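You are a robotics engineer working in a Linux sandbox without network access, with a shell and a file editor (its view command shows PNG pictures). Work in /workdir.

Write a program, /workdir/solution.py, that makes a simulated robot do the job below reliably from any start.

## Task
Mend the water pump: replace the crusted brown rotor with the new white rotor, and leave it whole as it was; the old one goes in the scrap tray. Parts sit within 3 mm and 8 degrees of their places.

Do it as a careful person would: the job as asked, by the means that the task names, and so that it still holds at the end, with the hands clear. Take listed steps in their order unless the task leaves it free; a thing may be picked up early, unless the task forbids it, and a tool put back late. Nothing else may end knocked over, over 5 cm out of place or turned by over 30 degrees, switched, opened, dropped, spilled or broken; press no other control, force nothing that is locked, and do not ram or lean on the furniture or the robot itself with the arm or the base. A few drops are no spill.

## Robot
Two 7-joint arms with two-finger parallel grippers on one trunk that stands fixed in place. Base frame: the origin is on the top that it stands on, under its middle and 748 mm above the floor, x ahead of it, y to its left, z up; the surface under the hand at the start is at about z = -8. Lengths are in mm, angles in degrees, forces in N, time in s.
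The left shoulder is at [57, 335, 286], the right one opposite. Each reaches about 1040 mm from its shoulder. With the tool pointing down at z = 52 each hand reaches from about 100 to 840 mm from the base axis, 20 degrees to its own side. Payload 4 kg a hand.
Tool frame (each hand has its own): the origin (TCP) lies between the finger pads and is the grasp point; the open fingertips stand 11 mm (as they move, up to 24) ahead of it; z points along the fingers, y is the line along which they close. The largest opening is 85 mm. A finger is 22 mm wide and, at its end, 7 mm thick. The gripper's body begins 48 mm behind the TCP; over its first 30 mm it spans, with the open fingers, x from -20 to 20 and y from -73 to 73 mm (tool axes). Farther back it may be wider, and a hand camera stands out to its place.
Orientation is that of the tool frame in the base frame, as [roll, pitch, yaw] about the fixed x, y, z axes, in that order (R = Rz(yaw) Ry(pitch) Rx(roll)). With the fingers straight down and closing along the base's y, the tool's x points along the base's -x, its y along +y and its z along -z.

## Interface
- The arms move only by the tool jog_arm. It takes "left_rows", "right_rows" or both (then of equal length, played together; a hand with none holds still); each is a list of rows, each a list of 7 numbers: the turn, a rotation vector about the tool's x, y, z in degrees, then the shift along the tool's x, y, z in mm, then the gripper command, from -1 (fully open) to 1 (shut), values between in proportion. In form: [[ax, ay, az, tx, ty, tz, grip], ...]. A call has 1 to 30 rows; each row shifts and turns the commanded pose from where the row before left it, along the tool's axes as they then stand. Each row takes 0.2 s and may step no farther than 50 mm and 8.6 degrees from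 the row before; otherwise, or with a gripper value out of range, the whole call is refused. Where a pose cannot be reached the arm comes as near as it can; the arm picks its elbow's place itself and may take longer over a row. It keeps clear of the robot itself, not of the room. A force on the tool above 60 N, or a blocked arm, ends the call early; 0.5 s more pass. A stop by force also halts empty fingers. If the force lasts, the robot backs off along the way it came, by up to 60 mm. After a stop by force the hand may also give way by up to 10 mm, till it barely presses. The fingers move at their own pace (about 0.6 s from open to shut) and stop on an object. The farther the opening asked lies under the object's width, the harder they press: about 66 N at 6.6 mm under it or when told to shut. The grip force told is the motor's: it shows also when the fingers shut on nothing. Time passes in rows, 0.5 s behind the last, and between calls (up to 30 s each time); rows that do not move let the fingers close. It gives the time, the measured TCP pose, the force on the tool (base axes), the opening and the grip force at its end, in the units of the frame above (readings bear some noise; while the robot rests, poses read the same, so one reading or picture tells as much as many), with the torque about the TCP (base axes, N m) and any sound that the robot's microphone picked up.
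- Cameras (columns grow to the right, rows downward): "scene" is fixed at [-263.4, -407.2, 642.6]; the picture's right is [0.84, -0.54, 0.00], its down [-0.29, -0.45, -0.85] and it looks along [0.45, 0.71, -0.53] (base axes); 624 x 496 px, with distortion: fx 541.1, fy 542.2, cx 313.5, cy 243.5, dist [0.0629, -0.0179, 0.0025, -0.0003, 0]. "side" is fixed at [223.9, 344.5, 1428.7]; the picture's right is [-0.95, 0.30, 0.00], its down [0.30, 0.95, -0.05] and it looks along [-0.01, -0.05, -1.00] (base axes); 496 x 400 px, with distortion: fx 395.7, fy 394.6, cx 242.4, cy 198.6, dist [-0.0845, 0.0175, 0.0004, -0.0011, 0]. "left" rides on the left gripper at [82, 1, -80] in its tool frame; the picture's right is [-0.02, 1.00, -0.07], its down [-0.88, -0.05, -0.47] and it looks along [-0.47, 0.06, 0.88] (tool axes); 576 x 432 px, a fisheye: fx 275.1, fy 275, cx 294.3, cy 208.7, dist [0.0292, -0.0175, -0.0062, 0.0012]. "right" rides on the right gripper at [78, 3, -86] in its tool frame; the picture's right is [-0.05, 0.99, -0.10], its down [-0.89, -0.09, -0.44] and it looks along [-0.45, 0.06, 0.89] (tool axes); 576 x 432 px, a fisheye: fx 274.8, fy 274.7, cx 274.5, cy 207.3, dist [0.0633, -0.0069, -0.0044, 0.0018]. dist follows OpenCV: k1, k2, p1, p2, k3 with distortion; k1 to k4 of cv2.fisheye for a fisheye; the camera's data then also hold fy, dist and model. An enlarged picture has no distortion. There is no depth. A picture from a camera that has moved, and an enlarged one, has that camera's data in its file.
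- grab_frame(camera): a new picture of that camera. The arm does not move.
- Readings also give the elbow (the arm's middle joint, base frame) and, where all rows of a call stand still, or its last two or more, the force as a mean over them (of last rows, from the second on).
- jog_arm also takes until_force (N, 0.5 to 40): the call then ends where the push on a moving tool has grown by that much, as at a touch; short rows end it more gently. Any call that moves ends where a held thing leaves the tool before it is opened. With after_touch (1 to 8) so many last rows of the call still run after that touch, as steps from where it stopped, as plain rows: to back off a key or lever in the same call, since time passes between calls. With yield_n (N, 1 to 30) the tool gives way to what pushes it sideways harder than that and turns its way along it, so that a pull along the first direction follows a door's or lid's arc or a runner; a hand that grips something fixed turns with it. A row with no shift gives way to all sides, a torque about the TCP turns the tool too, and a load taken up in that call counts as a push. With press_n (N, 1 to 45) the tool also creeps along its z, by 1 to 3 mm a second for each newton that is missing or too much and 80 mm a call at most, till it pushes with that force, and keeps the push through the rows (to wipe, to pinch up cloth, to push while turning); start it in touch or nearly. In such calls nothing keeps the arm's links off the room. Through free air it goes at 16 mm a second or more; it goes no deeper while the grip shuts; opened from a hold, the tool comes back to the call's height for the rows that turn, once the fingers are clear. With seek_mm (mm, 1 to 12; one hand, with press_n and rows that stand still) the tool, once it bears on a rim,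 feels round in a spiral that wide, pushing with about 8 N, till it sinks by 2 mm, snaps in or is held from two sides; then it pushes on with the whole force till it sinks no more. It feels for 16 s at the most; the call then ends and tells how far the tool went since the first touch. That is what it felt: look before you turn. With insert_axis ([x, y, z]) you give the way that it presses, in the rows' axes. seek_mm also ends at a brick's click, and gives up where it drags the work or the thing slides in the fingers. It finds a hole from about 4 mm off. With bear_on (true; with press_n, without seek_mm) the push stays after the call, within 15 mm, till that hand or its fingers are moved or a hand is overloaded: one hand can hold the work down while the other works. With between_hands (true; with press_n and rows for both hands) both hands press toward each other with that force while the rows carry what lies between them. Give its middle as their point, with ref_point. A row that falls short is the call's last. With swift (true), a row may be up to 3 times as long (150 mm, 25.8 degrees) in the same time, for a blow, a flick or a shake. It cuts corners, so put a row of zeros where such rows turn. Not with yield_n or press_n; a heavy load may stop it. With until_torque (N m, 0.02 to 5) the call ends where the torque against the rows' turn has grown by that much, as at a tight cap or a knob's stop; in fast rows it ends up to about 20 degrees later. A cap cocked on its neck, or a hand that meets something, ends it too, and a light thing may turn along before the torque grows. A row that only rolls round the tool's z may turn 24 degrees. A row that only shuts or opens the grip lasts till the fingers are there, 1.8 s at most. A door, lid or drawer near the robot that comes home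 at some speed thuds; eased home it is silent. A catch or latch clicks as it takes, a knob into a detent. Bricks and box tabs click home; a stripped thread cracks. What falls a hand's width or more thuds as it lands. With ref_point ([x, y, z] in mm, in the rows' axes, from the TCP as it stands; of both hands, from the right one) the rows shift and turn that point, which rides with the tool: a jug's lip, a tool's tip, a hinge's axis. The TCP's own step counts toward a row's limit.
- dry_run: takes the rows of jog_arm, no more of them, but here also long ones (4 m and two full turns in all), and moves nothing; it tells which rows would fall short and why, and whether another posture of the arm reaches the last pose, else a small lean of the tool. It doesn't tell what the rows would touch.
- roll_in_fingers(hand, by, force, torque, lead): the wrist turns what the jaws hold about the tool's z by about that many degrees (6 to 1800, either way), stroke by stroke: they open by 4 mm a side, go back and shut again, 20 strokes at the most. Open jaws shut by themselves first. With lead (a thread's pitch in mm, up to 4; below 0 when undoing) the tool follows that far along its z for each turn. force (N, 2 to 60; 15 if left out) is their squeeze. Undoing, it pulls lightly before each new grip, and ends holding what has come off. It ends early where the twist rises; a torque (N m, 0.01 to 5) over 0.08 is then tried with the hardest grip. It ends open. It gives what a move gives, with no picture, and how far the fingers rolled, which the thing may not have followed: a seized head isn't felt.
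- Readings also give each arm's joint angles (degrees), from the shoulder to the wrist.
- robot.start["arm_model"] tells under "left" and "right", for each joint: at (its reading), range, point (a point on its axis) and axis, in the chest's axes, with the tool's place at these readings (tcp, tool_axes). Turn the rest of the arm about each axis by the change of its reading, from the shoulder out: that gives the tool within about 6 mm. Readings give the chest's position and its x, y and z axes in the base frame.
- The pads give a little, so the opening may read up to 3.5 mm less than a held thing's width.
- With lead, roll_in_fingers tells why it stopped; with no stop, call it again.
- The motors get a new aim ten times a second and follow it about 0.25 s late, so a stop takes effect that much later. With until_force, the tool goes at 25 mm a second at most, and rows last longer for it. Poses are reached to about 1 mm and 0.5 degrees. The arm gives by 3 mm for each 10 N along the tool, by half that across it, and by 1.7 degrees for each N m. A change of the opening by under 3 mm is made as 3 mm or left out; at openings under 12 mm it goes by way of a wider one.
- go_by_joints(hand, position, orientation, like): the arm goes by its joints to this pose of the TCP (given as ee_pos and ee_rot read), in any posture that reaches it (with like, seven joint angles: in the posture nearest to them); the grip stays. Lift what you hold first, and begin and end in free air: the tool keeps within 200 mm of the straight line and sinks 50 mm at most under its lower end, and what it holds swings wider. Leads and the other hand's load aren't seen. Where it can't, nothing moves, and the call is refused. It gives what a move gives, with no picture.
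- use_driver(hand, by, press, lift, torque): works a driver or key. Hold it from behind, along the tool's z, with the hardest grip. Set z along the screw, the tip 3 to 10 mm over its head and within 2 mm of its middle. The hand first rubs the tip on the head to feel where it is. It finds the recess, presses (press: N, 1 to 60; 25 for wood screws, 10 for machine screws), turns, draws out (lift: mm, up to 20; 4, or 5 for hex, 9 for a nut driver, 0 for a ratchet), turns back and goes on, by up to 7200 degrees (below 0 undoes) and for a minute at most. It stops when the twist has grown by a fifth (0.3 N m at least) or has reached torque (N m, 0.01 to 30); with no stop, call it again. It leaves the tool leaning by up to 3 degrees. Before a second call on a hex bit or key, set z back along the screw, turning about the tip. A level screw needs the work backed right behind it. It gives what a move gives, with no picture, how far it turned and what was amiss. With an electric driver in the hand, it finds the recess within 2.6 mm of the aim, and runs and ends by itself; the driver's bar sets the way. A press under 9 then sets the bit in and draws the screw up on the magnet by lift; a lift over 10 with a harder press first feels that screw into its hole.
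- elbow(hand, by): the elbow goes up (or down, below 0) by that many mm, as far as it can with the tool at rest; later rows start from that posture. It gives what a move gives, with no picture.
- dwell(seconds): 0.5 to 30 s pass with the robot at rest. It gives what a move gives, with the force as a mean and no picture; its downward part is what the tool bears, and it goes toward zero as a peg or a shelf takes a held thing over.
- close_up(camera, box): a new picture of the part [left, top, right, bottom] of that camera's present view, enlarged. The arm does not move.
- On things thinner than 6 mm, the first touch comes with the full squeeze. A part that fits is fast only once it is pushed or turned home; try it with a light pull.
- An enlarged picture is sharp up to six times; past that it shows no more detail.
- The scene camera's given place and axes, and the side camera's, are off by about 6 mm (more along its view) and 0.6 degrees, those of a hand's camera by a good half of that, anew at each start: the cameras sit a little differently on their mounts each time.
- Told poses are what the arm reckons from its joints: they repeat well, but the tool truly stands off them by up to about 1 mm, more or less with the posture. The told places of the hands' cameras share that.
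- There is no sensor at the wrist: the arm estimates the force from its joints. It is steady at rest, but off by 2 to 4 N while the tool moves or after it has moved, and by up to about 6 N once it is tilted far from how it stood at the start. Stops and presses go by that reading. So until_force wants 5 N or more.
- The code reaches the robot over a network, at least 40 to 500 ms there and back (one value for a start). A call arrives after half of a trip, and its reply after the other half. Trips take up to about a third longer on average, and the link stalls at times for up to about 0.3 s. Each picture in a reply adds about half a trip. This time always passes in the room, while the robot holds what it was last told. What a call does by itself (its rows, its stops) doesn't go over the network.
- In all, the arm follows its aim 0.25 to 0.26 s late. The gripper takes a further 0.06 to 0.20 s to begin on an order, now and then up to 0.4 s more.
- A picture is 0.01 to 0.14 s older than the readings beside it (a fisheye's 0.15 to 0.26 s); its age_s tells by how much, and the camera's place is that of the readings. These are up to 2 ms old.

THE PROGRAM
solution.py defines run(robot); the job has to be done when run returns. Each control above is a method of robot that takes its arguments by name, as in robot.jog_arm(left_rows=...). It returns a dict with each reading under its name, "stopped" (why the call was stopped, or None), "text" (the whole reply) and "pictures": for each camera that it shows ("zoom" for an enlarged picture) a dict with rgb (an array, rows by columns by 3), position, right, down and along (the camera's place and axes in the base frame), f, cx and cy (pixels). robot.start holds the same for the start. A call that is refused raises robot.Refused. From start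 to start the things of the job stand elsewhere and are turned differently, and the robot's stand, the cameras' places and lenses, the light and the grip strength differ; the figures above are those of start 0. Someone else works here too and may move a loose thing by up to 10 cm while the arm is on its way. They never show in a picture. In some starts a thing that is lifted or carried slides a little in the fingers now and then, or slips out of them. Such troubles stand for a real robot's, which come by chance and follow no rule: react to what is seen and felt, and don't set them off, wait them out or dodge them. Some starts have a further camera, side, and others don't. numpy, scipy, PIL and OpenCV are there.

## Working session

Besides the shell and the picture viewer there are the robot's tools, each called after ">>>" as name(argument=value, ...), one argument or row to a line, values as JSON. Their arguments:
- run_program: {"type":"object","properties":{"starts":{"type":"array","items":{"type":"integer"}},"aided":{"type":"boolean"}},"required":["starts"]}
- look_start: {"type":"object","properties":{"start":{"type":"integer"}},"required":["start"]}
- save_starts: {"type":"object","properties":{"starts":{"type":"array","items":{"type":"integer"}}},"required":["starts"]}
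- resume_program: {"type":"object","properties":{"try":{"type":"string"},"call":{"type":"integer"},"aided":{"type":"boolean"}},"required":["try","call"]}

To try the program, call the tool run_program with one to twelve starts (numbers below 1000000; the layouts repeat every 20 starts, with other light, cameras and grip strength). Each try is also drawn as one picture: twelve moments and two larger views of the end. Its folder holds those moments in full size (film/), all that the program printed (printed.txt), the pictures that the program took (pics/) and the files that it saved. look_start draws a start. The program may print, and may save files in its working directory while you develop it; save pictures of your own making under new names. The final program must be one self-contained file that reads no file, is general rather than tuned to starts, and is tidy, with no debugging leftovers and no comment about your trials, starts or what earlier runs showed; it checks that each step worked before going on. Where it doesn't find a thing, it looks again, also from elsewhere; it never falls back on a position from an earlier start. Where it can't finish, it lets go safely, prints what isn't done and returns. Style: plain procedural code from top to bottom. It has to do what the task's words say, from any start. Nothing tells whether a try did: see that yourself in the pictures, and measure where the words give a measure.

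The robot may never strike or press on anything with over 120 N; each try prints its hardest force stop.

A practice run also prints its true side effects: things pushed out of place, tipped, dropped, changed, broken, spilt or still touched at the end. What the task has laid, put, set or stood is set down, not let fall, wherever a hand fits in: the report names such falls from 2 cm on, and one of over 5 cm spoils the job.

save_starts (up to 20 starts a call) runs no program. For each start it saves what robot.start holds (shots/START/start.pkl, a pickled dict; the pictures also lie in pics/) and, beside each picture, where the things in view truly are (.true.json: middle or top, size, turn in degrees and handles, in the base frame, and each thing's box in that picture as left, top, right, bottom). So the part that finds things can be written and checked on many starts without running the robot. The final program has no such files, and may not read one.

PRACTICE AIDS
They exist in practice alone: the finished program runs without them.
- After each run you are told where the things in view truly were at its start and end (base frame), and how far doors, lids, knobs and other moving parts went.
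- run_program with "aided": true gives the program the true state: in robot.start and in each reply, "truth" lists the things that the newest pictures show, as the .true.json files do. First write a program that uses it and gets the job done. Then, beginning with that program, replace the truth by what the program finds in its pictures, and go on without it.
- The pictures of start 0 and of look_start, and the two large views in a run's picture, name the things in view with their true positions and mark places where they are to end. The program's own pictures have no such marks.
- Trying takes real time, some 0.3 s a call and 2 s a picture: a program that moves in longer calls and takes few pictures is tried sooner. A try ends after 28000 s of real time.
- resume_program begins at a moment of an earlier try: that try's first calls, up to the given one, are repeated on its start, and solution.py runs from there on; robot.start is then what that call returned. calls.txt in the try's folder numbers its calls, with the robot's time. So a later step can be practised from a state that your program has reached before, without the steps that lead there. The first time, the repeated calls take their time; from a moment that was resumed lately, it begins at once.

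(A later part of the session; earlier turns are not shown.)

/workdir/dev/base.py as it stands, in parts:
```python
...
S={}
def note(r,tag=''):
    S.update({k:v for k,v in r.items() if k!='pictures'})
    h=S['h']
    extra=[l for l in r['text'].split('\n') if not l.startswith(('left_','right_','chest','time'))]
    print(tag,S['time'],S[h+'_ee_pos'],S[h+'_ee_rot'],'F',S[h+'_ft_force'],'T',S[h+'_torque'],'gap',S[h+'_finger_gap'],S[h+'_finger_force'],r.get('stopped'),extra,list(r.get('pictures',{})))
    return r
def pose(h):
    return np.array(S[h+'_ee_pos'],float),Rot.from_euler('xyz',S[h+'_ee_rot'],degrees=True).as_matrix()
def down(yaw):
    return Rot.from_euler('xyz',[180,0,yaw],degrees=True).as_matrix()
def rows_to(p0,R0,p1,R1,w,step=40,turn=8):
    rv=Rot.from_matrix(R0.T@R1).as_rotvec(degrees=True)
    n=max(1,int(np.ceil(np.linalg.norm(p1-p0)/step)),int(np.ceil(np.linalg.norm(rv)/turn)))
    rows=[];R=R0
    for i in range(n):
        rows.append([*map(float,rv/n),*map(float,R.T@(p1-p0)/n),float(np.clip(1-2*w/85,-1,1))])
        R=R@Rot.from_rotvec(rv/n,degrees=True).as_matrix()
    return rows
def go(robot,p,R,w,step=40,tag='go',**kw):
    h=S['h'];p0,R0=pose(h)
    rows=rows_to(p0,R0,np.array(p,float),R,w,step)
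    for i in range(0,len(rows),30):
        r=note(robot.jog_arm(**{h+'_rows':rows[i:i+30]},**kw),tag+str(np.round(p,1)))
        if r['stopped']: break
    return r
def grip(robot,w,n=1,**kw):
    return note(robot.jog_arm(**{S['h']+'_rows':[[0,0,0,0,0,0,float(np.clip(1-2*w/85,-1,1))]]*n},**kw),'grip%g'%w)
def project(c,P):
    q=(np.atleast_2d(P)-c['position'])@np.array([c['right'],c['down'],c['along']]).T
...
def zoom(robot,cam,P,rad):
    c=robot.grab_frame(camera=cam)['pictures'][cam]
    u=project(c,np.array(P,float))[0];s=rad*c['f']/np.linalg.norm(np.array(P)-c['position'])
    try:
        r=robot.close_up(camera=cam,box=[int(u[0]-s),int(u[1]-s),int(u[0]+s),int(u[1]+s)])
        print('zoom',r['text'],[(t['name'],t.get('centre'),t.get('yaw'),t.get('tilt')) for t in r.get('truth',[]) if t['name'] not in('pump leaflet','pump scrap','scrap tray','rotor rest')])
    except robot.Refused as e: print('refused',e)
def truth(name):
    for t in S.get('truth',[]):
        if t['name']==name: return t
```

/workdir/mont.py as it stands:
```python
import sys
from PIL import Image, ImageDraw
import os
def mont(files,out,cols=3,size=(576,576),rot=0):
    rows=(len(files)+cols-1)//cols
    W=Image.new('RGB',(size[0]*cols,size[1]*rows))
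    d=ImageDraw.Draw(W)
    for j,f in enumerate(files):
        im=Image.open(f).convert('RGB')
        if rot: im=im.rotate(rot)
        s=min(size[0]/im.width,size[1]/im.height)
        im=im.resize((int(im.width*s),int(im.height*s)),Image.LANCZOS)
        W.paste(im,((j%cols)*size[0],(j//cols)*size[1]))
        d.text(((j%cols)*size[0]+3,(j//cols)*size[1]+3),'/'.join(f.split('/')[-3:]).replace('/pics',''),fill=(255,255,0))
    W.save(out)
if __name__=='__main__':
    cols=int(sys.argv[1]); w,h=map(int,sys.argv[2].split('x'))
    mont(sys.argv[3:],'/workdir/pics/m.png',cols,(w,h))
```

>>> run_program(
  starts=[3],
  aided=true,
)

```text
start 3: the program ran to its end; ended at 77 s after 69 calls; force stops 0; side effects: pump cover is still touched; picture: runs/004_start3/film.png
truly, at the start (base frame, mm): new white rotor middle [247.0, 204.0, 17.0], turned 140.0 degrees; filter ring middle [211.0, 98.0, 101.0], turned -97.0 degrees; chamber cover middle [211.0, 98.0, 89.0], turned -97.0 degrees; strainer middle [211.0, 98.0, 91.0], turned -97.0 degrees; pump scrap top [220.0, -134.0, -3.0], turned -78.0 degrees; pump leaflet middle [494.0, 125.0, 137.0], turned -90.0 degrees; rotor rest middle [197.0, 427.0, 1.0], turned -126.0 degrees; scrap tray middle [220.0, -134.0, 6.0], turned -78.0 degrees
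truly, at the end (base frame, mm): new white rotor middle [247.0, 204.0, 17.0], turned 140.0 degrees; filter ring middle [200.0, -20.0, 2.0], turned -98.0 degrees; chamber cover middle [210.0, 98.0, 165.0], turned -97.0 degrees; strainer middle [281.0, -40.0, 17.0], turned -97.0 degrees; crusted brown rotor middle [211.0, 98.0, 67.0], turned -97.0 degrees; pump scrap top [220.0, -134.0, -3.0], turned -78.0 degrees; scrap tray middle [220.0, -134.0, 6.0], turned -78.0 degrees; pump leaflet middle [494.0, 125.0, 137.0], turned -90.0 degrees; rotor rest middle [197.0, 427.0, 1.0], turned -126.0 degrees
 [250.0, -120.0]"] []
grip30 62.7 [211.4, 97.6, 97.9] [180.0, 0.1, 180.0] F [0.2, 0.0, -0.5] T [0.21, -0.08, 0.04] gap 44.0 72.9 None ["right joints allow a turn about the tool's z of: [250.0, -120.0]"] []
pull 64.0 [211.4, 97.6, 97.9] [180.0, 0.1, 180.0] F [0.3, 0.7, -6.5] T [0.24, -0.12, 0.06] gap 44.0 72.6 None ["right joints allow a turn about the tool's z of: [250.0, -120.0]"] []
pull 65.3 [211.4, 97.6, 97.9] [180.0, 0.1, 180.0] F [0.7, 1.2, -12.7] T [0.25, -0.11, 0.04] gap 44.0 72.5 None ["right joints allow a turn about the tool's z of: [260.0, -120.0]"] []
pull 66.7 [211.6, 97.9, 103.8] [180.0, 0.1, 180.0] F [0.6, -0.3, -0.9] T [0.1, -0.01, -0.02] gap 44.0 72.6 None ["right joints allow a turn about the tool's z of: [260.0, -120.0]", 'heard: pop'] []
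pull 68.0 [211.3, 97.6, 105.5] [180.0, 0.1, 180.0] F [1.0, -0.6, -1.1] T [0.31, -0.12, -0.16] gap 44.0 72.9 None ["right joints allow a turn about the tool's z of: [260.0, -120.0]"] []
pull 69.4 [211.4, 97.7, 107.4] [180.0, 0.1, 180.0] F [0.9, -0.5, -1.2] T [0.13, 0.09, -0.09] gap 44.0 73.0 None ["right joints allow a turn about the tool's z of: [260.0, -120.0]"] []
pull 70.7 [211.3, 97.7, 109.4] [180.0, 0.1, 180.0] F [0.6, -0.8, -1.1] T [0.17, -0.14, -0.32] gap 44.0 72.9 None ["right joints allow a turn about the tool's z of: [260.0, -120.0]"] []
pull 72.0 [211.5, 97.7, 111.2] [180.0, 0.1, 180.0] F [1.0, -0.6, -1.0] T [0.25, 0.01, -0.24] gap 44.0 72.9 None ["right joints allow a turn about the tool's z of: [260.0, -120.0]"] []
pull 73.4 [211.5, 97.5, 113.6] [180.0, 0.1, 180.0] F [1.0, -0.2, -1.0] T [0.22, 0.1, -0.24] gap 44.0 72.4 None ["right joints allow a turn about the tool's z of: [260.0, -120.0]"] []
go[211.  98. 173.] 75.5 [211.0, 97.8, 173.3] [180.0, 0.1, 180.0] F [0.1, -0.9, -0.2] T [0.26, 0.07, -0.15] gap 44.0 72.7 None ["right joints allow a turn about the tool's z of: [310.0, -120.0]"] []
zoom 7.65 times; it has an f, cx and cy of its own [('new white rotor', [247.0, 204.0, 17.0], 140.0, 0), ('filter ring', [200.0, -20.0, 2.0], -98.0, 0), ('chamber cover', [210.0, 98.0, 165.0], -97.0, 0), ('strainer', [281.0, -40.0, 17.0], -97.0, 0), ('crusted brown rotor', [211.0, 98.0, 67.0], -97.0, 0)]
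zoom 3.58 times; it has an f, cx and cy of its own [('new white rotor', [247.0, 204.0, 17.0], 140.0, 0), ('filter ring', [200.0, -20.0, 2.0], -98.0, 0), ('chamber cover', [210.0, 98.0, 165.0], -97.0, 0), ('strainer', [281.0, -40.0, 17.0], -97.0, 0), ('crusted brown rotor', [211.0, 98.0, 67.0], -97.0, 0)]
```

```bash
cd /workdir && sed -e "s/\"right joints allow a turn about the tool's z of://" runs/004_start3/printed.txt | cut -c1-420 | head -62; python3 mont.py 3 576x500 $(ls runs/004_start3/pics/*zoom*.png)
```

```text
 0.0 [376.0, 10.0, 377.2] [180.0, 0.0, 180.0] F [0.0, 0.0, 0.0] T [0.0, 0.0, 0.0] gap 85.2 0.0 None [] ['scene', 'right', 'left', 'side']
refused -28 is not a number from 0 to 496
{'stopped': None, 'text': 'every row is in reach', 'every row is in reach': '', 'truth': [{'name': 'new white rotor', 'centre': [247.0, 204.0, 17.0], 'size': [28.0, 28.0, 48.0], 'yaw': 140.0, 'tilt': 0, 'foot_top_z': [-7.0, 41.0]}, {'name': 'filter ring', 'centre': [211.0, 98.0, 101.0], 'size': [42.0, 42.0, 18.0], 'yaw': -97.0, 'tilt': 0, 'foot_top_z': [92.0, 110.0]}, {'name': 'chamber cover', 'centre': [211.0, 98.0,
{'stopped': None, 'text': 'right hand would fall short: row 3, 4 (row 3: the arm would meet the other arm; short by 170.0 mm and 0.0 degrees; no clear posture reaches the last pose from here)', 'right hand would fall short': 'row 3, 4 (row 3: the arm would meet the other arm; short by 170.0 mm and 0.0 degrees; no clear posture reaches the last pose from here)', 'truth': [{'name': 'new white rotor', 'centre': [247.0, 
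{'stopped': None, 'text': 'every row is in reach', 'every row is in reach': '', 'truth': [{'name': 'new white rotor', 'centre': [247.0, 204.0, 17.0], 'size': [28.0, 28.0, 48.0], 'yaw': 140.0, 'tilt': 0, 'foot_top_z': [-7.0, 41.0]}, {'name': 'filter ring', 'centre': [211.0, 98.0, 101.0], 'size': [42.0, 42.0, 18.0], 'yaw': -97.0, 'tilt': 0, 'foot_top_z': [92.0, 110.0]}, {'name': 'chamber cover', 'centre': [211.0, 98.0,
go[211.  98. 193.] 3.3 [210.7, 98.5, 192.4] [-179.9, 0.1, 179.9] F [-0.1, -0.8, -0.1] T [0.25, -0.15, -0.14] gap 85.2 0.1 None [ [320.0, -120.0]"] []
go[211.  98. 193.] 4.2 [211.3, 97.8, 194.4] [179.9, 0.0, 180.0] F [-0.2, -1.0, 0.2] T [0.43, -0.03, -0.28] gap 85.2 0.0 None [ [320.0, -120.0]"] []
zoom 3.61 times; it has an f, cx and cy of its own [('new white rotor', [247.0, 204.0, 17.0], 140.0, 0), ('filter ring', [211.0, 98.0, 101.0], -97.0, 0), ('chamber cover', [211.0, 98.0, 89.0], -97.0, 0), ('strainer', [211.0, 98.0, 91.0], -97.0, 0)]
go[211.  98. 105.] 6.7 [210.4, 98.0, 103.9] [180.0, 0.0, 180.0] F [0.6, -0.9, 0.2] T [0.0, -0.01, 0.01] gap 70.4 0.1 None [ [250.0, -120.0]"] []
grip40 8.2 [210.3, 97.6, 105.0] [180.0, 0.0, 180.0] F [0.6, -1.9, 1.1] T [0.09, 0.04, -0.08] gap 51.7 72.9 None [ [250.0, -120.0]"] []
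zoom 1.86 times; it has an f, cx and cy of its own [('new white rotor', [247.0, 204.0, 17.0], 140.0, 0), ('filter ring', [211.0, 98.0, 101.0], -97.0, 0), ('chamber cover', [211.0, 98.0, 89.0], -97.0, 0), ('strainer', [211.0, 98.0, 91.0], -97.0, 0)]
pull 10.2 [210.3, 97.6, 105.0] [180.0, 0.0, 180.0] F [0.9, -0.6, -2.6] T [0.13, 0.01, -0.06] gap 51.7 72.2 None [ [250.0, -120.0]"] []
pull 11.5 [210.4, 97.6, 104.9] [180.0, 0.0, 180.0] F [1.2, 0.3, -9.3] T [0.18, 0.01, -0.03] gap 51.7 73.0 None [ [250.0, -120.0]"] []
pull 12.8 [210.7, 98.2, 110.6] [180.0, 0.0, 180.0] F [1.5, -0.4, -1.1] T [0.24, 0.22, -0.02] gap 51.7 72.4 None [ [250.0, -120.0]", 'heard: pop'] []
pull 14.2 [210.5, 98.3, 112.3] [180.0, 0.0, 180.0] F [1.1, -0.6, -1.2] T [0.21, 0.14, -0.12] gap 51.7 72.5 None [ [250.0, -120.0]"] []
pull 15.5 [210.7, 98.2, 114.3] [180.0, 0.0, 180.0] F [1.0, -0.3, -1.4] T [0.11, 0.13, -0.37] gap 51.7 73.1 None [ [250.0, -120.0]"] []
pull 16.8 [210.7, 98.4, 116.0] [180.0, 0.0, 180.0] F [1.1, 0.0, -1.4] T [0.15, 0.17, -0.43] gap 51.7 73.0 None [ [250.0, -120.0]"] []
pull 18.1 [210.7, 98.2, 118.0] [180.0, 0.0, 180.0] F [0.7, 0.0, -1.4] T [0.16, 0.18, -0.25] gap 51.7 72.6 None [ [260.0, -120.0]"] []
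go[211.  98. 173.] 20.1 [211.1, 97.8, 173.6] [180.0, 0.0, 180.0] F [1.2, -0.3, -0.9] T [0.23, 0.27, -0.2] gap 51.7 72.7 None [ [300.0, -120.0]"] []
zoom 7.65 times; it has an f, cx and cy of its own [('new white rotor', [247.0, 204.0, 17.0], 140.0, 0), ('filter ring', [211.0, 98.0, 101.0], -97.0, 0), ('chamber cover', [211.0, 98.0, 89.0], -97.0, 0), ('strainer', [211.0, 98.0, 159.0], -97.0, 0)]
zoom 3.24 times; it has an f, cx and cy of its own [('new white rotor', [247.0, 204.0, 17.0], 140.0, 0), ('filter ring', [211.0, 98.0, 101.0], -97.0, 0), ('chamber cover', [211.0, 98.0, 89.0], -97.0, 0), ('strainer', [211.0, 98.0, 159.0], -97.0, 0)]
go[280. -40. 173.] 23.6 [279.9, -38.6, 172.6] [180.0, 0.0, 180.0] F [0.6, -0.5, -0.1] T [0.35, 0.06, 0.0] gap 51.7 72.7 None [ [360.0, -120.0]"] []
go[280. -40.  41.] 25.9 [279.9, -40.5, 41.3] [180.0, 0.0, 180.0] F [-0.6, 0.2, -0.4] T [0.02, -0.2, -0.01] gap 51.7 73.0 None [ [360.0, -110.0]"] []
go[280. -40.  23.] 28.4 [280.5, -40.5, 30.8] [180.0, 0.0, 180.0] F [1.0, -0.7, -0.5] T [0.12, 0.12, -0.01] gap 51.7 72.5 stopped in row 9 (right hand): the force on the tool changed by as much as was asked; the commanded pose now lies on the row's line, as far along as the tool got [ [360.0, -110.0]", "stopped in row 9 (right hand): the force on the tool changed by as much as was asked; the commanded pose now lies on
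grip70 29.7 [280.5, -40.6, 30.7] [180.0, 0.0, 180.0] F [0.9, -0.7, -0.8] T [0.1, 0.12, -0.03] gap 70.0 0.0 None [ [360.0, -110.0]"] []
go[280. -40. 193.] 32.2 [279.7, -41.1, 192.4] [180.0, 0.0, 180.0] F [1.4, -0.8, -1.1] T [0.25, 0.39, -0.14] gap 70.4 0.2 None [ [360.0, -120.0]"] []
go[211.  98. 173.] 34.5 [211.0, 97.8, 173.8] [180.0, 0.0, 180.0] F [-0.4, -0.1, -0.9] T [0.18, -0.08, -0.02] gap 70.0 0.1 None [ [300.0, -120.0]"] []
zoom 3.40 times; it has an f, cx and cy of its own [('new white rotor', [247.0, 204.0, 17.0], 140.0, 0), ('filter ring', [211.0, 98.0, 101.0], -97.0, 0), ('chamber cover', [211.0, 98.0, 89.0], -97.0, 0), ('strainer', [281.0, -40.0, 17.0], -97.0, 0), ('crusted brown rotor', [211.0, 98.0, 67.0], -97.0, 0)]
go[211.  98. 117.] 37.2 [210.4, 98.3, 117.4] [180.0, 0.0, 180.0] F [0.2, -0.6, -0.6] T [0.16, 0.01, 0.0] gap 60.0 0.1 None [ [260.0, -120.0]"] []
grip44 38.5 [210.4, 98.3, 117.3] [180.0, 0.0, 180.0] F [0.2, -0.5, -0.8] T [0.19, -0.04, 0.01] gap 44.0 0.0 None [ [260.0, -120.0]"] []
grip41 39.6 [210.3, 97.6, 117.1] [-179.9, 0.0, 180.0] F [0.0, -3.0, -0.1] T [0.09, -0.01, -0.08] gap 41.7 2.1 None [ [260.0, -120.0]"] []
grip38 41.1 [210.3, 97.7, 117.1] [-179.6, 0.0, 180.0] F [0.1, -4.1, 0.6] T [0.12, 0.03, -0.17] gap 41.7 23.5 None [ [260.0, -120.0]"] []
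pull 42.4 [210.3, 97.7, 117.1] [-179.6, 0.0, 180.0] F [0.4, -3.0, -3.8] T [0.09, 0.01, -0.16] gap 41.7 23.3 None [ [260.0, -120.0]"] []
pull 43.7 [210.3, 97.7, 117.2] [-179.6, 0.0, 180.0] F [0.6, -3.0, -9.7] T [0.12, 0.01, -0.14] gap 41.7 23.5 None [ [260.0, -120.0]"] []
pull 45.0 [210.5, 99.3, 124.4] [-180.0, 0.0, -180.0] F [-0.6, -4.7, -1.7] T [0.12, 0.0, -0.28] gap 41.7 23.2 None [ [260.0, -120.0]"] []
pull 46.4 [210.5, 99.1, 126.3] [-179.9, 0.1, -180.0] F [-0.5, -5.0, -2.0] T [0.05, -0.07, -0.26] gap 41.7 23.1 None [ [260.0, -120.0]"] []
go[211.  98. 173.] 48.0 [211.1, 97.4, 171.6] [-180.0, 0.0, -180.0] F [0.4, -1.3, -0.6] T [0.18, 0.06, -0.24] gap 41.7 22.8 None [ [300.0, -120.0]"] []
zoom 7.65 times; it has an f, cx and cy of its own [('new white rotor', [247.0, 204.0, 17.0], 140.0, 0), ('filter ring', [212.0, 97.0, 155.0], -97.0, 0), ('chamber cover', [211.0, 98.0, 89.0], -97.0, 0), ('strainer', [281.0, -40.0, 17.0], -97.0, 0)]
zoom 3.22 times; it has an f, cx and cy of its own [('new white rotor', [247.0, 204.0, 17.0], 140.0, 0), ('filter ring', [211.0, 98.0, 156.0], -97.0, 0), ('chamber cover', [211.0, 98.0, 89.0], -97.0, 0), ('strainer', [281.0, -40.0, 17.0], -97.0, 0), ('crusted brown rotor', [211.0, 98.0, 67.0], -97.0, 0)]
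go[200. -20. 173.] 50.7 [200.4, -20.3, 173.5] [179.6, -0.3, -180.0] F [0.6, 0.1, -0.3] T [0.04, 0.08, -0.21] gap 41.7 22.9 None [ [340.0, -140.0]"] []
go[200. -20.  28.] 52.2 [200.2, -19.8, 27.0] [-179.9, 0.0, 180.0] F [1.1, -0.7, -0.3] T [0.16, 0.13, 0.06] gap 41.7 22.6 None [ [260.0, -130.0]"] []
go[200. -20.  13.] 54.5 [200.2, -19.7, 18.1] [-179.9, 0.0, 180.0] F [0.6, 0.0, -0.5] T [0.28, -0.18, -0.06] gap 41.7 22.6 stopped in row 8 (right hand): the force on the tool changed by as much as was asked; the commanded pose now lies on the row's line, as far along as the tool got [ [270.0, -130.0]", "stopped in row 8 (right hand): the force on the tool changed by as much as was asked; the commanded pose now lies o
grip60 55.6 [199.6, -23.5, 17.5] [-179.9, -0.1, 179.8] F [0.5, -4.2, -0.4] T [0.33, 0.14, 0.04] gap 60.4 0.0 None [ [270.0, -130.0]"] []
go[200. -20. 193.] 57.4 [199.9, -16.8, 194.2] [180.0, 0.1, 180.0] F [1.2, -0.1, -1.3] T [0.22, 0.28, -0.08] gap 60.9 0.0 None [ [340.0, -70.0]"] []
go[211.  98. 173.] 58.9 [210.2, 99.2, 171.7] [-179.8, 0.0, -179.5] F [1.1, -1.1, -0.2] T [0.1, 0.17, 0.04] gap 70.7 0.1 None [ [310.0, -120.0]"] []
zoom 3.38 times; it has an f, cx and cy of its own [('new white rotor', [247.0, 204.0, 17.0], 140.0, 0), ('filter ring', [200.0, -20.0, 2.0], -98.0, 0), ('chamber cover', [211.0, 98.0, 89.0], -97.0, 0), ('strainer', [281.0, -40.0, 17.0], -97.0, 0), ('crusted brown rotor', [211.0, 98.0, 67.0], -97.0, 0)]
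go[211.  98.  97.] 61.1 [211.3, 97.3, 96.7] [-179.9, 0.0, 180.0] F [0.0, -0.8, -0.5] T [0.2, -0.15, 0.08] gap 60.9 0.0 None [ [250.0, -120.0]"] []
grip30 62.7 [211.4, 97.6, 97.9] [180.0, 0.1, 180.0] F [0.2, 0.0, -0.5] T [0.21, -0.08, 0.04] gap 44.0 72.9 None [ [250.0, -120.0]"] []
pull 64.0 [211.4, 97.6, 97.9] [180.0, 0.1, 180.0] F [0.3, 0.7, -6.5] T [0.24, -0.12, 0.06] gap 44.0 72.6 None [ [250.0, -120.0]"] []
pull 65.3 [211.4, 97.6, 97.9] [180.0, 0.1, 180.0] F [0.7, 1.2, -12.7] T [0.25, -0.11, 0.04] gap 44.0 72.5 None [ [260.0, -120.0]"] []
pull 66.7 [211.6, 97.9, 103.8] [180.0, 0.1, 180.0] F [0.6, -0.3, -0.9] T [0.1, -0.01, -0.02] gap 44.0 72.6 None [ [260.0, -120.0]", 'heard: pop'] []
pull 68.0 [211.3, 97.6, 105.5] [180.0, 0.1, 180.0] F [1.0, -0.6, -1.1] T [0.31, -0.12, -0.16] gap 44.0 72.9 None [ [260.0, -120.0]"] []
pull 69.4 [211.4, 97.7, 107.4] [180.0, 0.1, 180.0] F [0.9, -0.5, -1.2] T [0.13, 0.09, -0.09] gap 44.0 73.0 None [ [260.0, -120.0]"] []
pull 70.7 [211.3, 97.7, 109.4] [180.0, 0.1, 180.0] F [0.6, -0.8, -1.1] T [0.17, -0.14, -0.32] gap 44.0 72.9 None [ [260.0, -120.0]"] []
pull 72.0 [211.5, 97.7, 111.2] [180.0, 0.1, 180.0] F [1.0, -0.6, -1.0] T [0.25, 0.01, -0.24] gap 44.0 72.9 None [ [260.0, -120.0]"] []
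pull 73.4 [211.5, 97.5, 113.6] [180.0, 0.1, 180.0] F [1.0, -0.2, -1.0] T [0.22, 0.1, -0.24] gap 44.0 72.4 None [ [260.0, -120.0]"] []
go[211.  98. 173.] 75.5 [211.0, 97.8, 173.3] [180.0, 0.1, 180.0] F [0.1, -0.9, -0.2] T [0.26, 0.07, -0.15] gap 44.0 72.7 None [ [310.0, -120.0]"] []
zoom 7.65 times; it has an f, cx and cy of its own [('new white rotor', [247.0, 204.0, 17.0], 140.0, 0), ('filter ring', [200.0, -20.0, 2.0], -98.0, 0), ('chamber cover', [210.0, 98.0, 165.0], -97.0, 0), ('strainer', [281.0, -40.0, 17.0], -97.0, 0), ('crusted brown rotor', [211.0, 98.0, 67.0], -97.0, 0)]
zoom 3.58 times; it has an f, cx and cy of its own [('new white rotor', [247.0, 204.0, 17.0], 140.0, 0), ('filter ring', [200.0, -20.0, 2.0], -98.0, 0), ('chamber cover', [210.0, 98.0, 165.0], -97.0, 0), ('strainer', [281.0, -40.0, 17.0], -97.0, 0), ('crusted brown rotor', [211.0, 98.0, 67.0], -97.0, 0)]
```

View /workdir/pics/m.png

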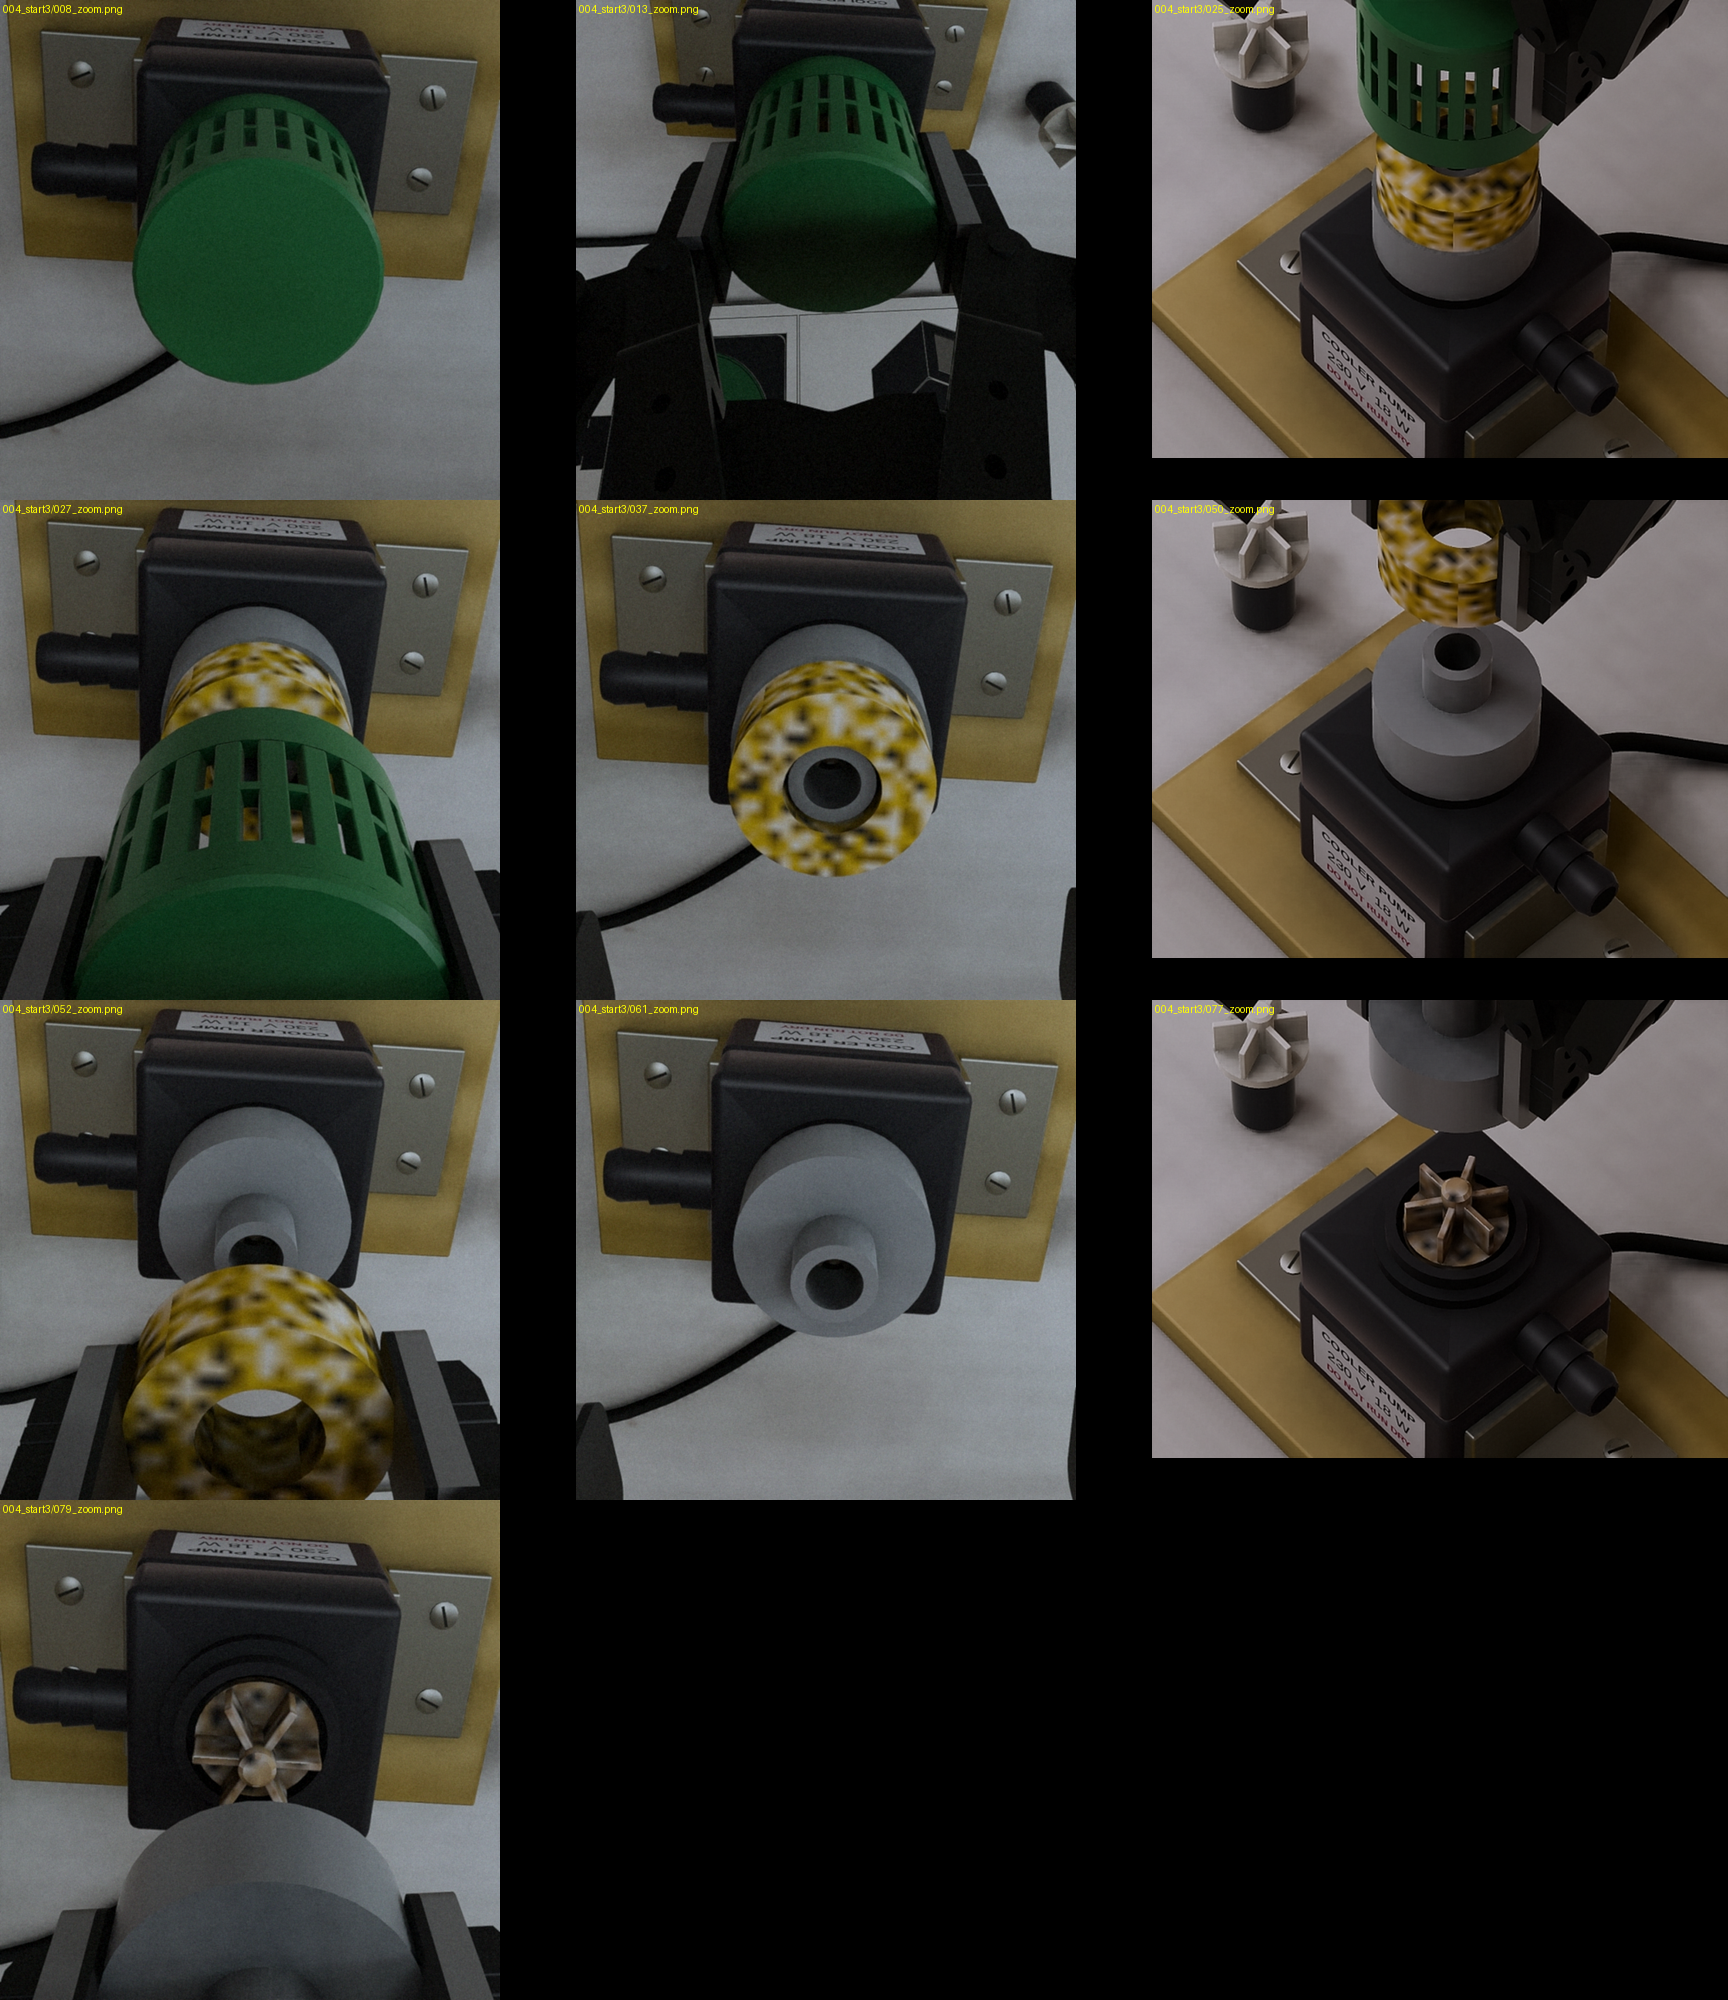

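```bash
cd /workdir && python3 - <<'EOF'
s=open('dev/base.py').read()
s=s.replace("if not l.startswith(('left_','right_','chest','time'))]","if not l.startswith(('left_','right_','chest','time','right joints','left joints','stopped'))]")
s=s.replace("r.get('stopped'),extra,list(r.get('pictures',{})))","(r.get('stopped') or '')[:230],extra)")
s=s.replace("""    h=S['h'];p0,R0=pose(h)
    rows=rows_to(p0,R0,np.array(p,float),R,w,step)""","""    h=S['h'];p0,R0=S.get('cmd'+h) or pose(h)
    S['cmd'+h]=(np.array(p,float),R)
    rows=rows_to(p0,R0,np.array(p,float),R,w,step)""")
s=s.replace("""        if r['stopped']: break
""","""        if r['stopped']:
            d=(np.array(p,float)-p0);d/=np.linalg.norm(d)+1e-9
            S['cmd'+h]=(p0+d*((pose(h)[0]-p0)@d),R)
            break
""")
s+='''
def tr(tag=''):
    print('TRUTH',tag,[(t['name'],t.get('centre'),t.get('yaw'),t.get('tilt')) for t in S.get('truth',[]) if t['name'] not in('pump leaflet','pump scrap','rotor rest')])
'''
open('dev/base.py','w').write(s)
EOF
cat dev/base.py > solution.py; cat >> solution.py <<'EOF'
def run(robot):
    S['h']='right'; note(robot.start)
    c=np.array(truth('strainer')['centre']); T=c[2]-98
    n=truth('new white rotor'); tray=truth('scrap tray')['centre']
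    P=lambda z,xy=c:[xy[0],xy[1],T+z]
    R=down(180)
    def press(w,f=40,nr=5,**kw):
        r=note(robot.jog_arm(right_rows=[[0,0,0,0,0,0,1-2*w/85]]*nr,press_n=f,**kw),'press')
        S['cmdright']=(np.array([*S['cmdright'][0][:2],pose('right')[0][2]]),S['cmdright'][1])
    go(robot,P(200),R,85)
    for i in range(3): note(robot.dwell(seconds=0.5),'dwell')
    grip(robot,85,3)
    go(robot,P(200),down(90),85)
    grip(robot,85,3)
    zoom(robot,'scene',np.array(S['right_ee_pos'])+[0,0,100],140)
    zoom(robot,'side',np.array(S['right_ee_pos'])+[0,0,100],140)
    go(robot,P(200),R,70,20)
    go(robot,P(112),R,70,20)
    grip(robot,70,3)
    grip(robot,40,1)
    go(robot,P(125),R,40,3)
    go(robot,P(180),R,40,20)
    a=[290,-60]
    go(robot,P(180,a),R,40)
    go(robot,P(48,a),R,40)
    go(robot,P(30,a),R,40,2,until_force=6)
    grip(robot,70)
    go(robot,P(180,a),R,70)
    go(robot,P(180),R,70)
    go(robot,P(104),R,60,20)
    grip(robot,60,3)
    grip(robot,30,1)
    go(robot,P(117),R,30,3)
    go(robot,P(150),R,30,20)
    b=[210,-50]
    go(robot,P(150,b),R,30)
    go(robot,P(35,b),R,30)
    go(robot,P(20,b),R,30,2,until_force=6)
    grip(robot,55)
    go(robot,P(150,b),R,55)
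    zoom(robot,'right',P(20,b),40)
    go(robot,P(150),down(173+30),45)
    zoom(robot,'right',P(85),30)
    go(robot,P(110),down(173+30),45)
    go(robot,P(100),down(173+30),45,1,until_force=6)
    z=S['right_ee_pos'][2]-T+2.5
    go(robot,P(z),down(173+30),45)
    grip(robot,10,1)
    zoom(robot,'right',P(85),30)
    for i in range(1,7): 
        go(robot,P(z+2*i),down(203),10)
    go(robot,P(160),down(203),10,10)
    zoom(robot,'right',P(130),35)
    zoom(robot,'scene',P(110),50)
    go(robot,P(160,tray),down(203),10)
    go(robot,P(75,tray),down(203),10)
    go(robot,P(50,tray),down(203),10,2,until_force=6)
    grip(robot,45,1)
    go(robot,P(160,tray),down(203),45)
    go(robot,P(160,c+[75,0,0]),down(180),45)
    zoom(robot,'right',P(80),30)
    Rn=down(140+30)
    nc=n['centre']
    go(robot,P(160,nc),Rn,45)
    go(robot,P(100,nc),Rn,45)
    zoom(robot,'right',P(30,nc),35)
    go(robot,P(z-50,nc),Rn,45,20)
    grip(robot,10,1)
    go(robot,P(160,nc),Rn,10,20)
    go(robot,P(160),Rn,10)
    zoom(robot,'right',P(120),45)
    go(robot,P(145),Rn,10)
    go(robot,P(z-5),Rn,10,2,until_force=6)
    press(10,25)
    zoom(robot,'right',P(85),30)
    grip(robot,45,1)
    go(robot,P(150),Rn,45)
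    go(robot,P(150,b),R,55)
    go(robot,P(26,b),R,55,20)
    grip(robot,55,2)
    grip(robot,30,1)
    go(robot,P(140,b),R,30)
    go(robot,P(140),R,30)
    go(robot,P(98),R,30,2,until_force=6)
    press(30,40)
    grip(robot,60,1)
    go(robot,P(180),R,70)
    zoom(robot,'right',P(100),40)
    go(robot,P(180,a),R,70)
    go(robot,P(38,a),R,70,20)
    grip(robot,70,2)
    grip(robot,40,1)
    go(robot,P(170,a),R,40)
    go(robot,P(170),R,40)
    go(robot,P(105),R,40,2,until_force=6)
    press(40,40)
    grip(robot,70,1)
    go(robot,P(180),R,70)
    zoom(robot,'right',P(100),40)
EOF
```

```text
(no output)
```

>>> run_program(
  starts=[3],
  aided=true,
)

```text
start 3: the program ran to its end; ended at 150 s after 105 calls; force stops 3, the hardest at 71 N; side effects: none; picture: runs/005_start3/film.png
truly, at the start (base frame, mm): new white rotor middle [247.0, 204.0, 17.0], turned 140.0 degrees; filter ring middle [211.0, 98.0, 101.0], turned -97.0 degrees; chamber cover middle [211.0, 98.0, 89.0], turned -97.0 degrees; strainer middle [211.0, 98.0, 91.0], turned -97.0 degrees; pump scrap top [220.0, -134.0, -3.0], turned -78.0 degrees; pump leaflet middle [494.0, 125.0, 137.0], turned -90.0 degrees; rotor rest middle [197.0, 427.0, 1.0], turned -126.0 degrees; scrap tray middle [220.0, -134.0, 6.0], turned -78.0 degrees
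truly, at the end (base frame, mm): new white rotor middle [247.0, 204.0, 17.0], turned 140.0 degrees; filter ring middle [211.0, -36.0, 23.0], turned -119.0 degrees; chamber cover middle [211.0, -35.0, 11.0], turned -103.0 degrees; strainer middle [268.0, -33.0, 17.0], turned -75.0 degrees; crusted brown rotor middle [211.0, 98.0, 67.0], turned -118.0 degrees; pump scrap top [221.0, -139.0, -3.0], turned -78.0 degrees; pump leaflet middle [494.0, 125.0, 137.0], turned -90.0 degrees; scrap tray middle [221.0, -139.0, 6.0], turned -78.0 degrees; rotor rest middle [197.0, 427.0, 1.0], turned -126.0 degrees
-36.0, 23.0], -119.0, 0), ('chamber cover', [211.0, -35.0, 11.0], -103.0, 0), ('strainer', [289.0, -59.0, 17.0], -97.0, 0), ('crusted brown rotor', [210.0, 99.0, 67.0], -93.0, 0)]
go[290. -60. 173.] 123.3 [299.8, -53.9, 134.2] [171.9, 1.4, -180.0] F [0.6, -1.0, -0.2] T [0.29, -0.1, 0.07] gap 70.4 0.2  ['stops so far: 3, the hardest at 71 N']
go[290. -60.  31.] 125.8 [306.2, -33.2, 11.0] [171.6, 1.5, 179.8] F [0.0, -1.2, 4.5] T [0.09, 0.08, -0.06] gap 72.4 0.2 stopped in row 8 (right hand): the force on the tool passed its limit at 60 N (the readings are from after the stop); the commanded pose is now the measured one ['stops so far: 4, the hardest at 71 N']
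grip70 127.0 [306.1, -33.3, 11.4] [171.7, 1.4, 179.7] F [0.4, -1.5, 4.2] T [-0.01, 0.12, -0.06] gap 72.4 0.2  ['stops so far: 4, the hardest at 71 N']
grip40 132.7 [308.2, -30.0, 17.2] [171.0, 1.6, 179.6] F [1.9, 0.8, 15.1] T [0.26, 0.18, -0.25] gap 44.0 5.2  ['stops so far: 4, the hardest at 71 N']
go[290. -60. 163.] 133.9 [304.2, -44.6, 86.3] [171.7, 1.3, 179.7] F [0.5, 0.0, -1.4] T [0.16, -0.09, -0.05] gap 40.8 0.5 stopped in row 3 (right hand): the held thing left the tool; the commanded pose is now the measured one ['stops so far: 4, the hardest at 71 N']
go[211.  98. 163.] 135.8 [223.1, 101.8, 183.0] [171.8, 1.3, 179.7] F [0.9, -1.2, -1.2] T [0.21, 0.05, -0.13] gap 40.0 0.0  ['stops so far: 4, the hardest at 71 N']
go[211.  98.  98.] 142.6 [224.9, 109.9, 123.7] [171.7, 1.3, 179.7] F [0.9, -1.5, -0.8] T [0.13, 0.15, -0.08] gap 40.0 0.0  ['stops so far: 4, the hardest at 71 N']
go[211.  98.  98.] 143.9 [224.7, 110.9, 117.8] [171.7, 1.3, 179.7] F [1.0, -0.6, -0.4] T [0.05, 0.16, 0.01] gap 40.0 0.1  ['stops so far: 4, the hardest at 71 N']
press 145.6 [228.3, 108.6, 101.8] [173.0, 1.4, 179.8] F [1.6, -15.2, 21.4] T [-0.44, 0.3, 0.19] gap 42.3 10.2  ['stops so far: 4, the hardest at 71 N']
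grip70 147.8 [229.4, 107.9, 101.5] [173.1, 1.5, 179.8] F [0.8, -0.3, -1.1] T [0.08, 0.08, 0.1] gap 70.4 0.0  ['stops so far: 4, the hardest at 71 N']
go[211.  98. 173.] 149.0 [224.3, 104.0, 163.0] [171.6, 1.3, 179.8] F [1.4, 0.5, -2.0] T [-0.14, 0.29, -0.11] gap 70.4 0.0  ['stops so far: 4, the hardest at 71 N']
zoom 3.82 times; it has an f, cx and cy of its own [('new white rotor', [247.0, 204.0, 17.0], 140.0, 0), ('filter ring', [211.0, -36.0, 23.0], -119.0, 0), ('chamber cover', [211.0, -35.0, 11.0], -103.0, 0), ('strainer', [268.0, -33.0, 17.0], -75.0, 0), ('crusted brown rotor', [211.0, 98.0, 67.0], -118.0, 0)]
```

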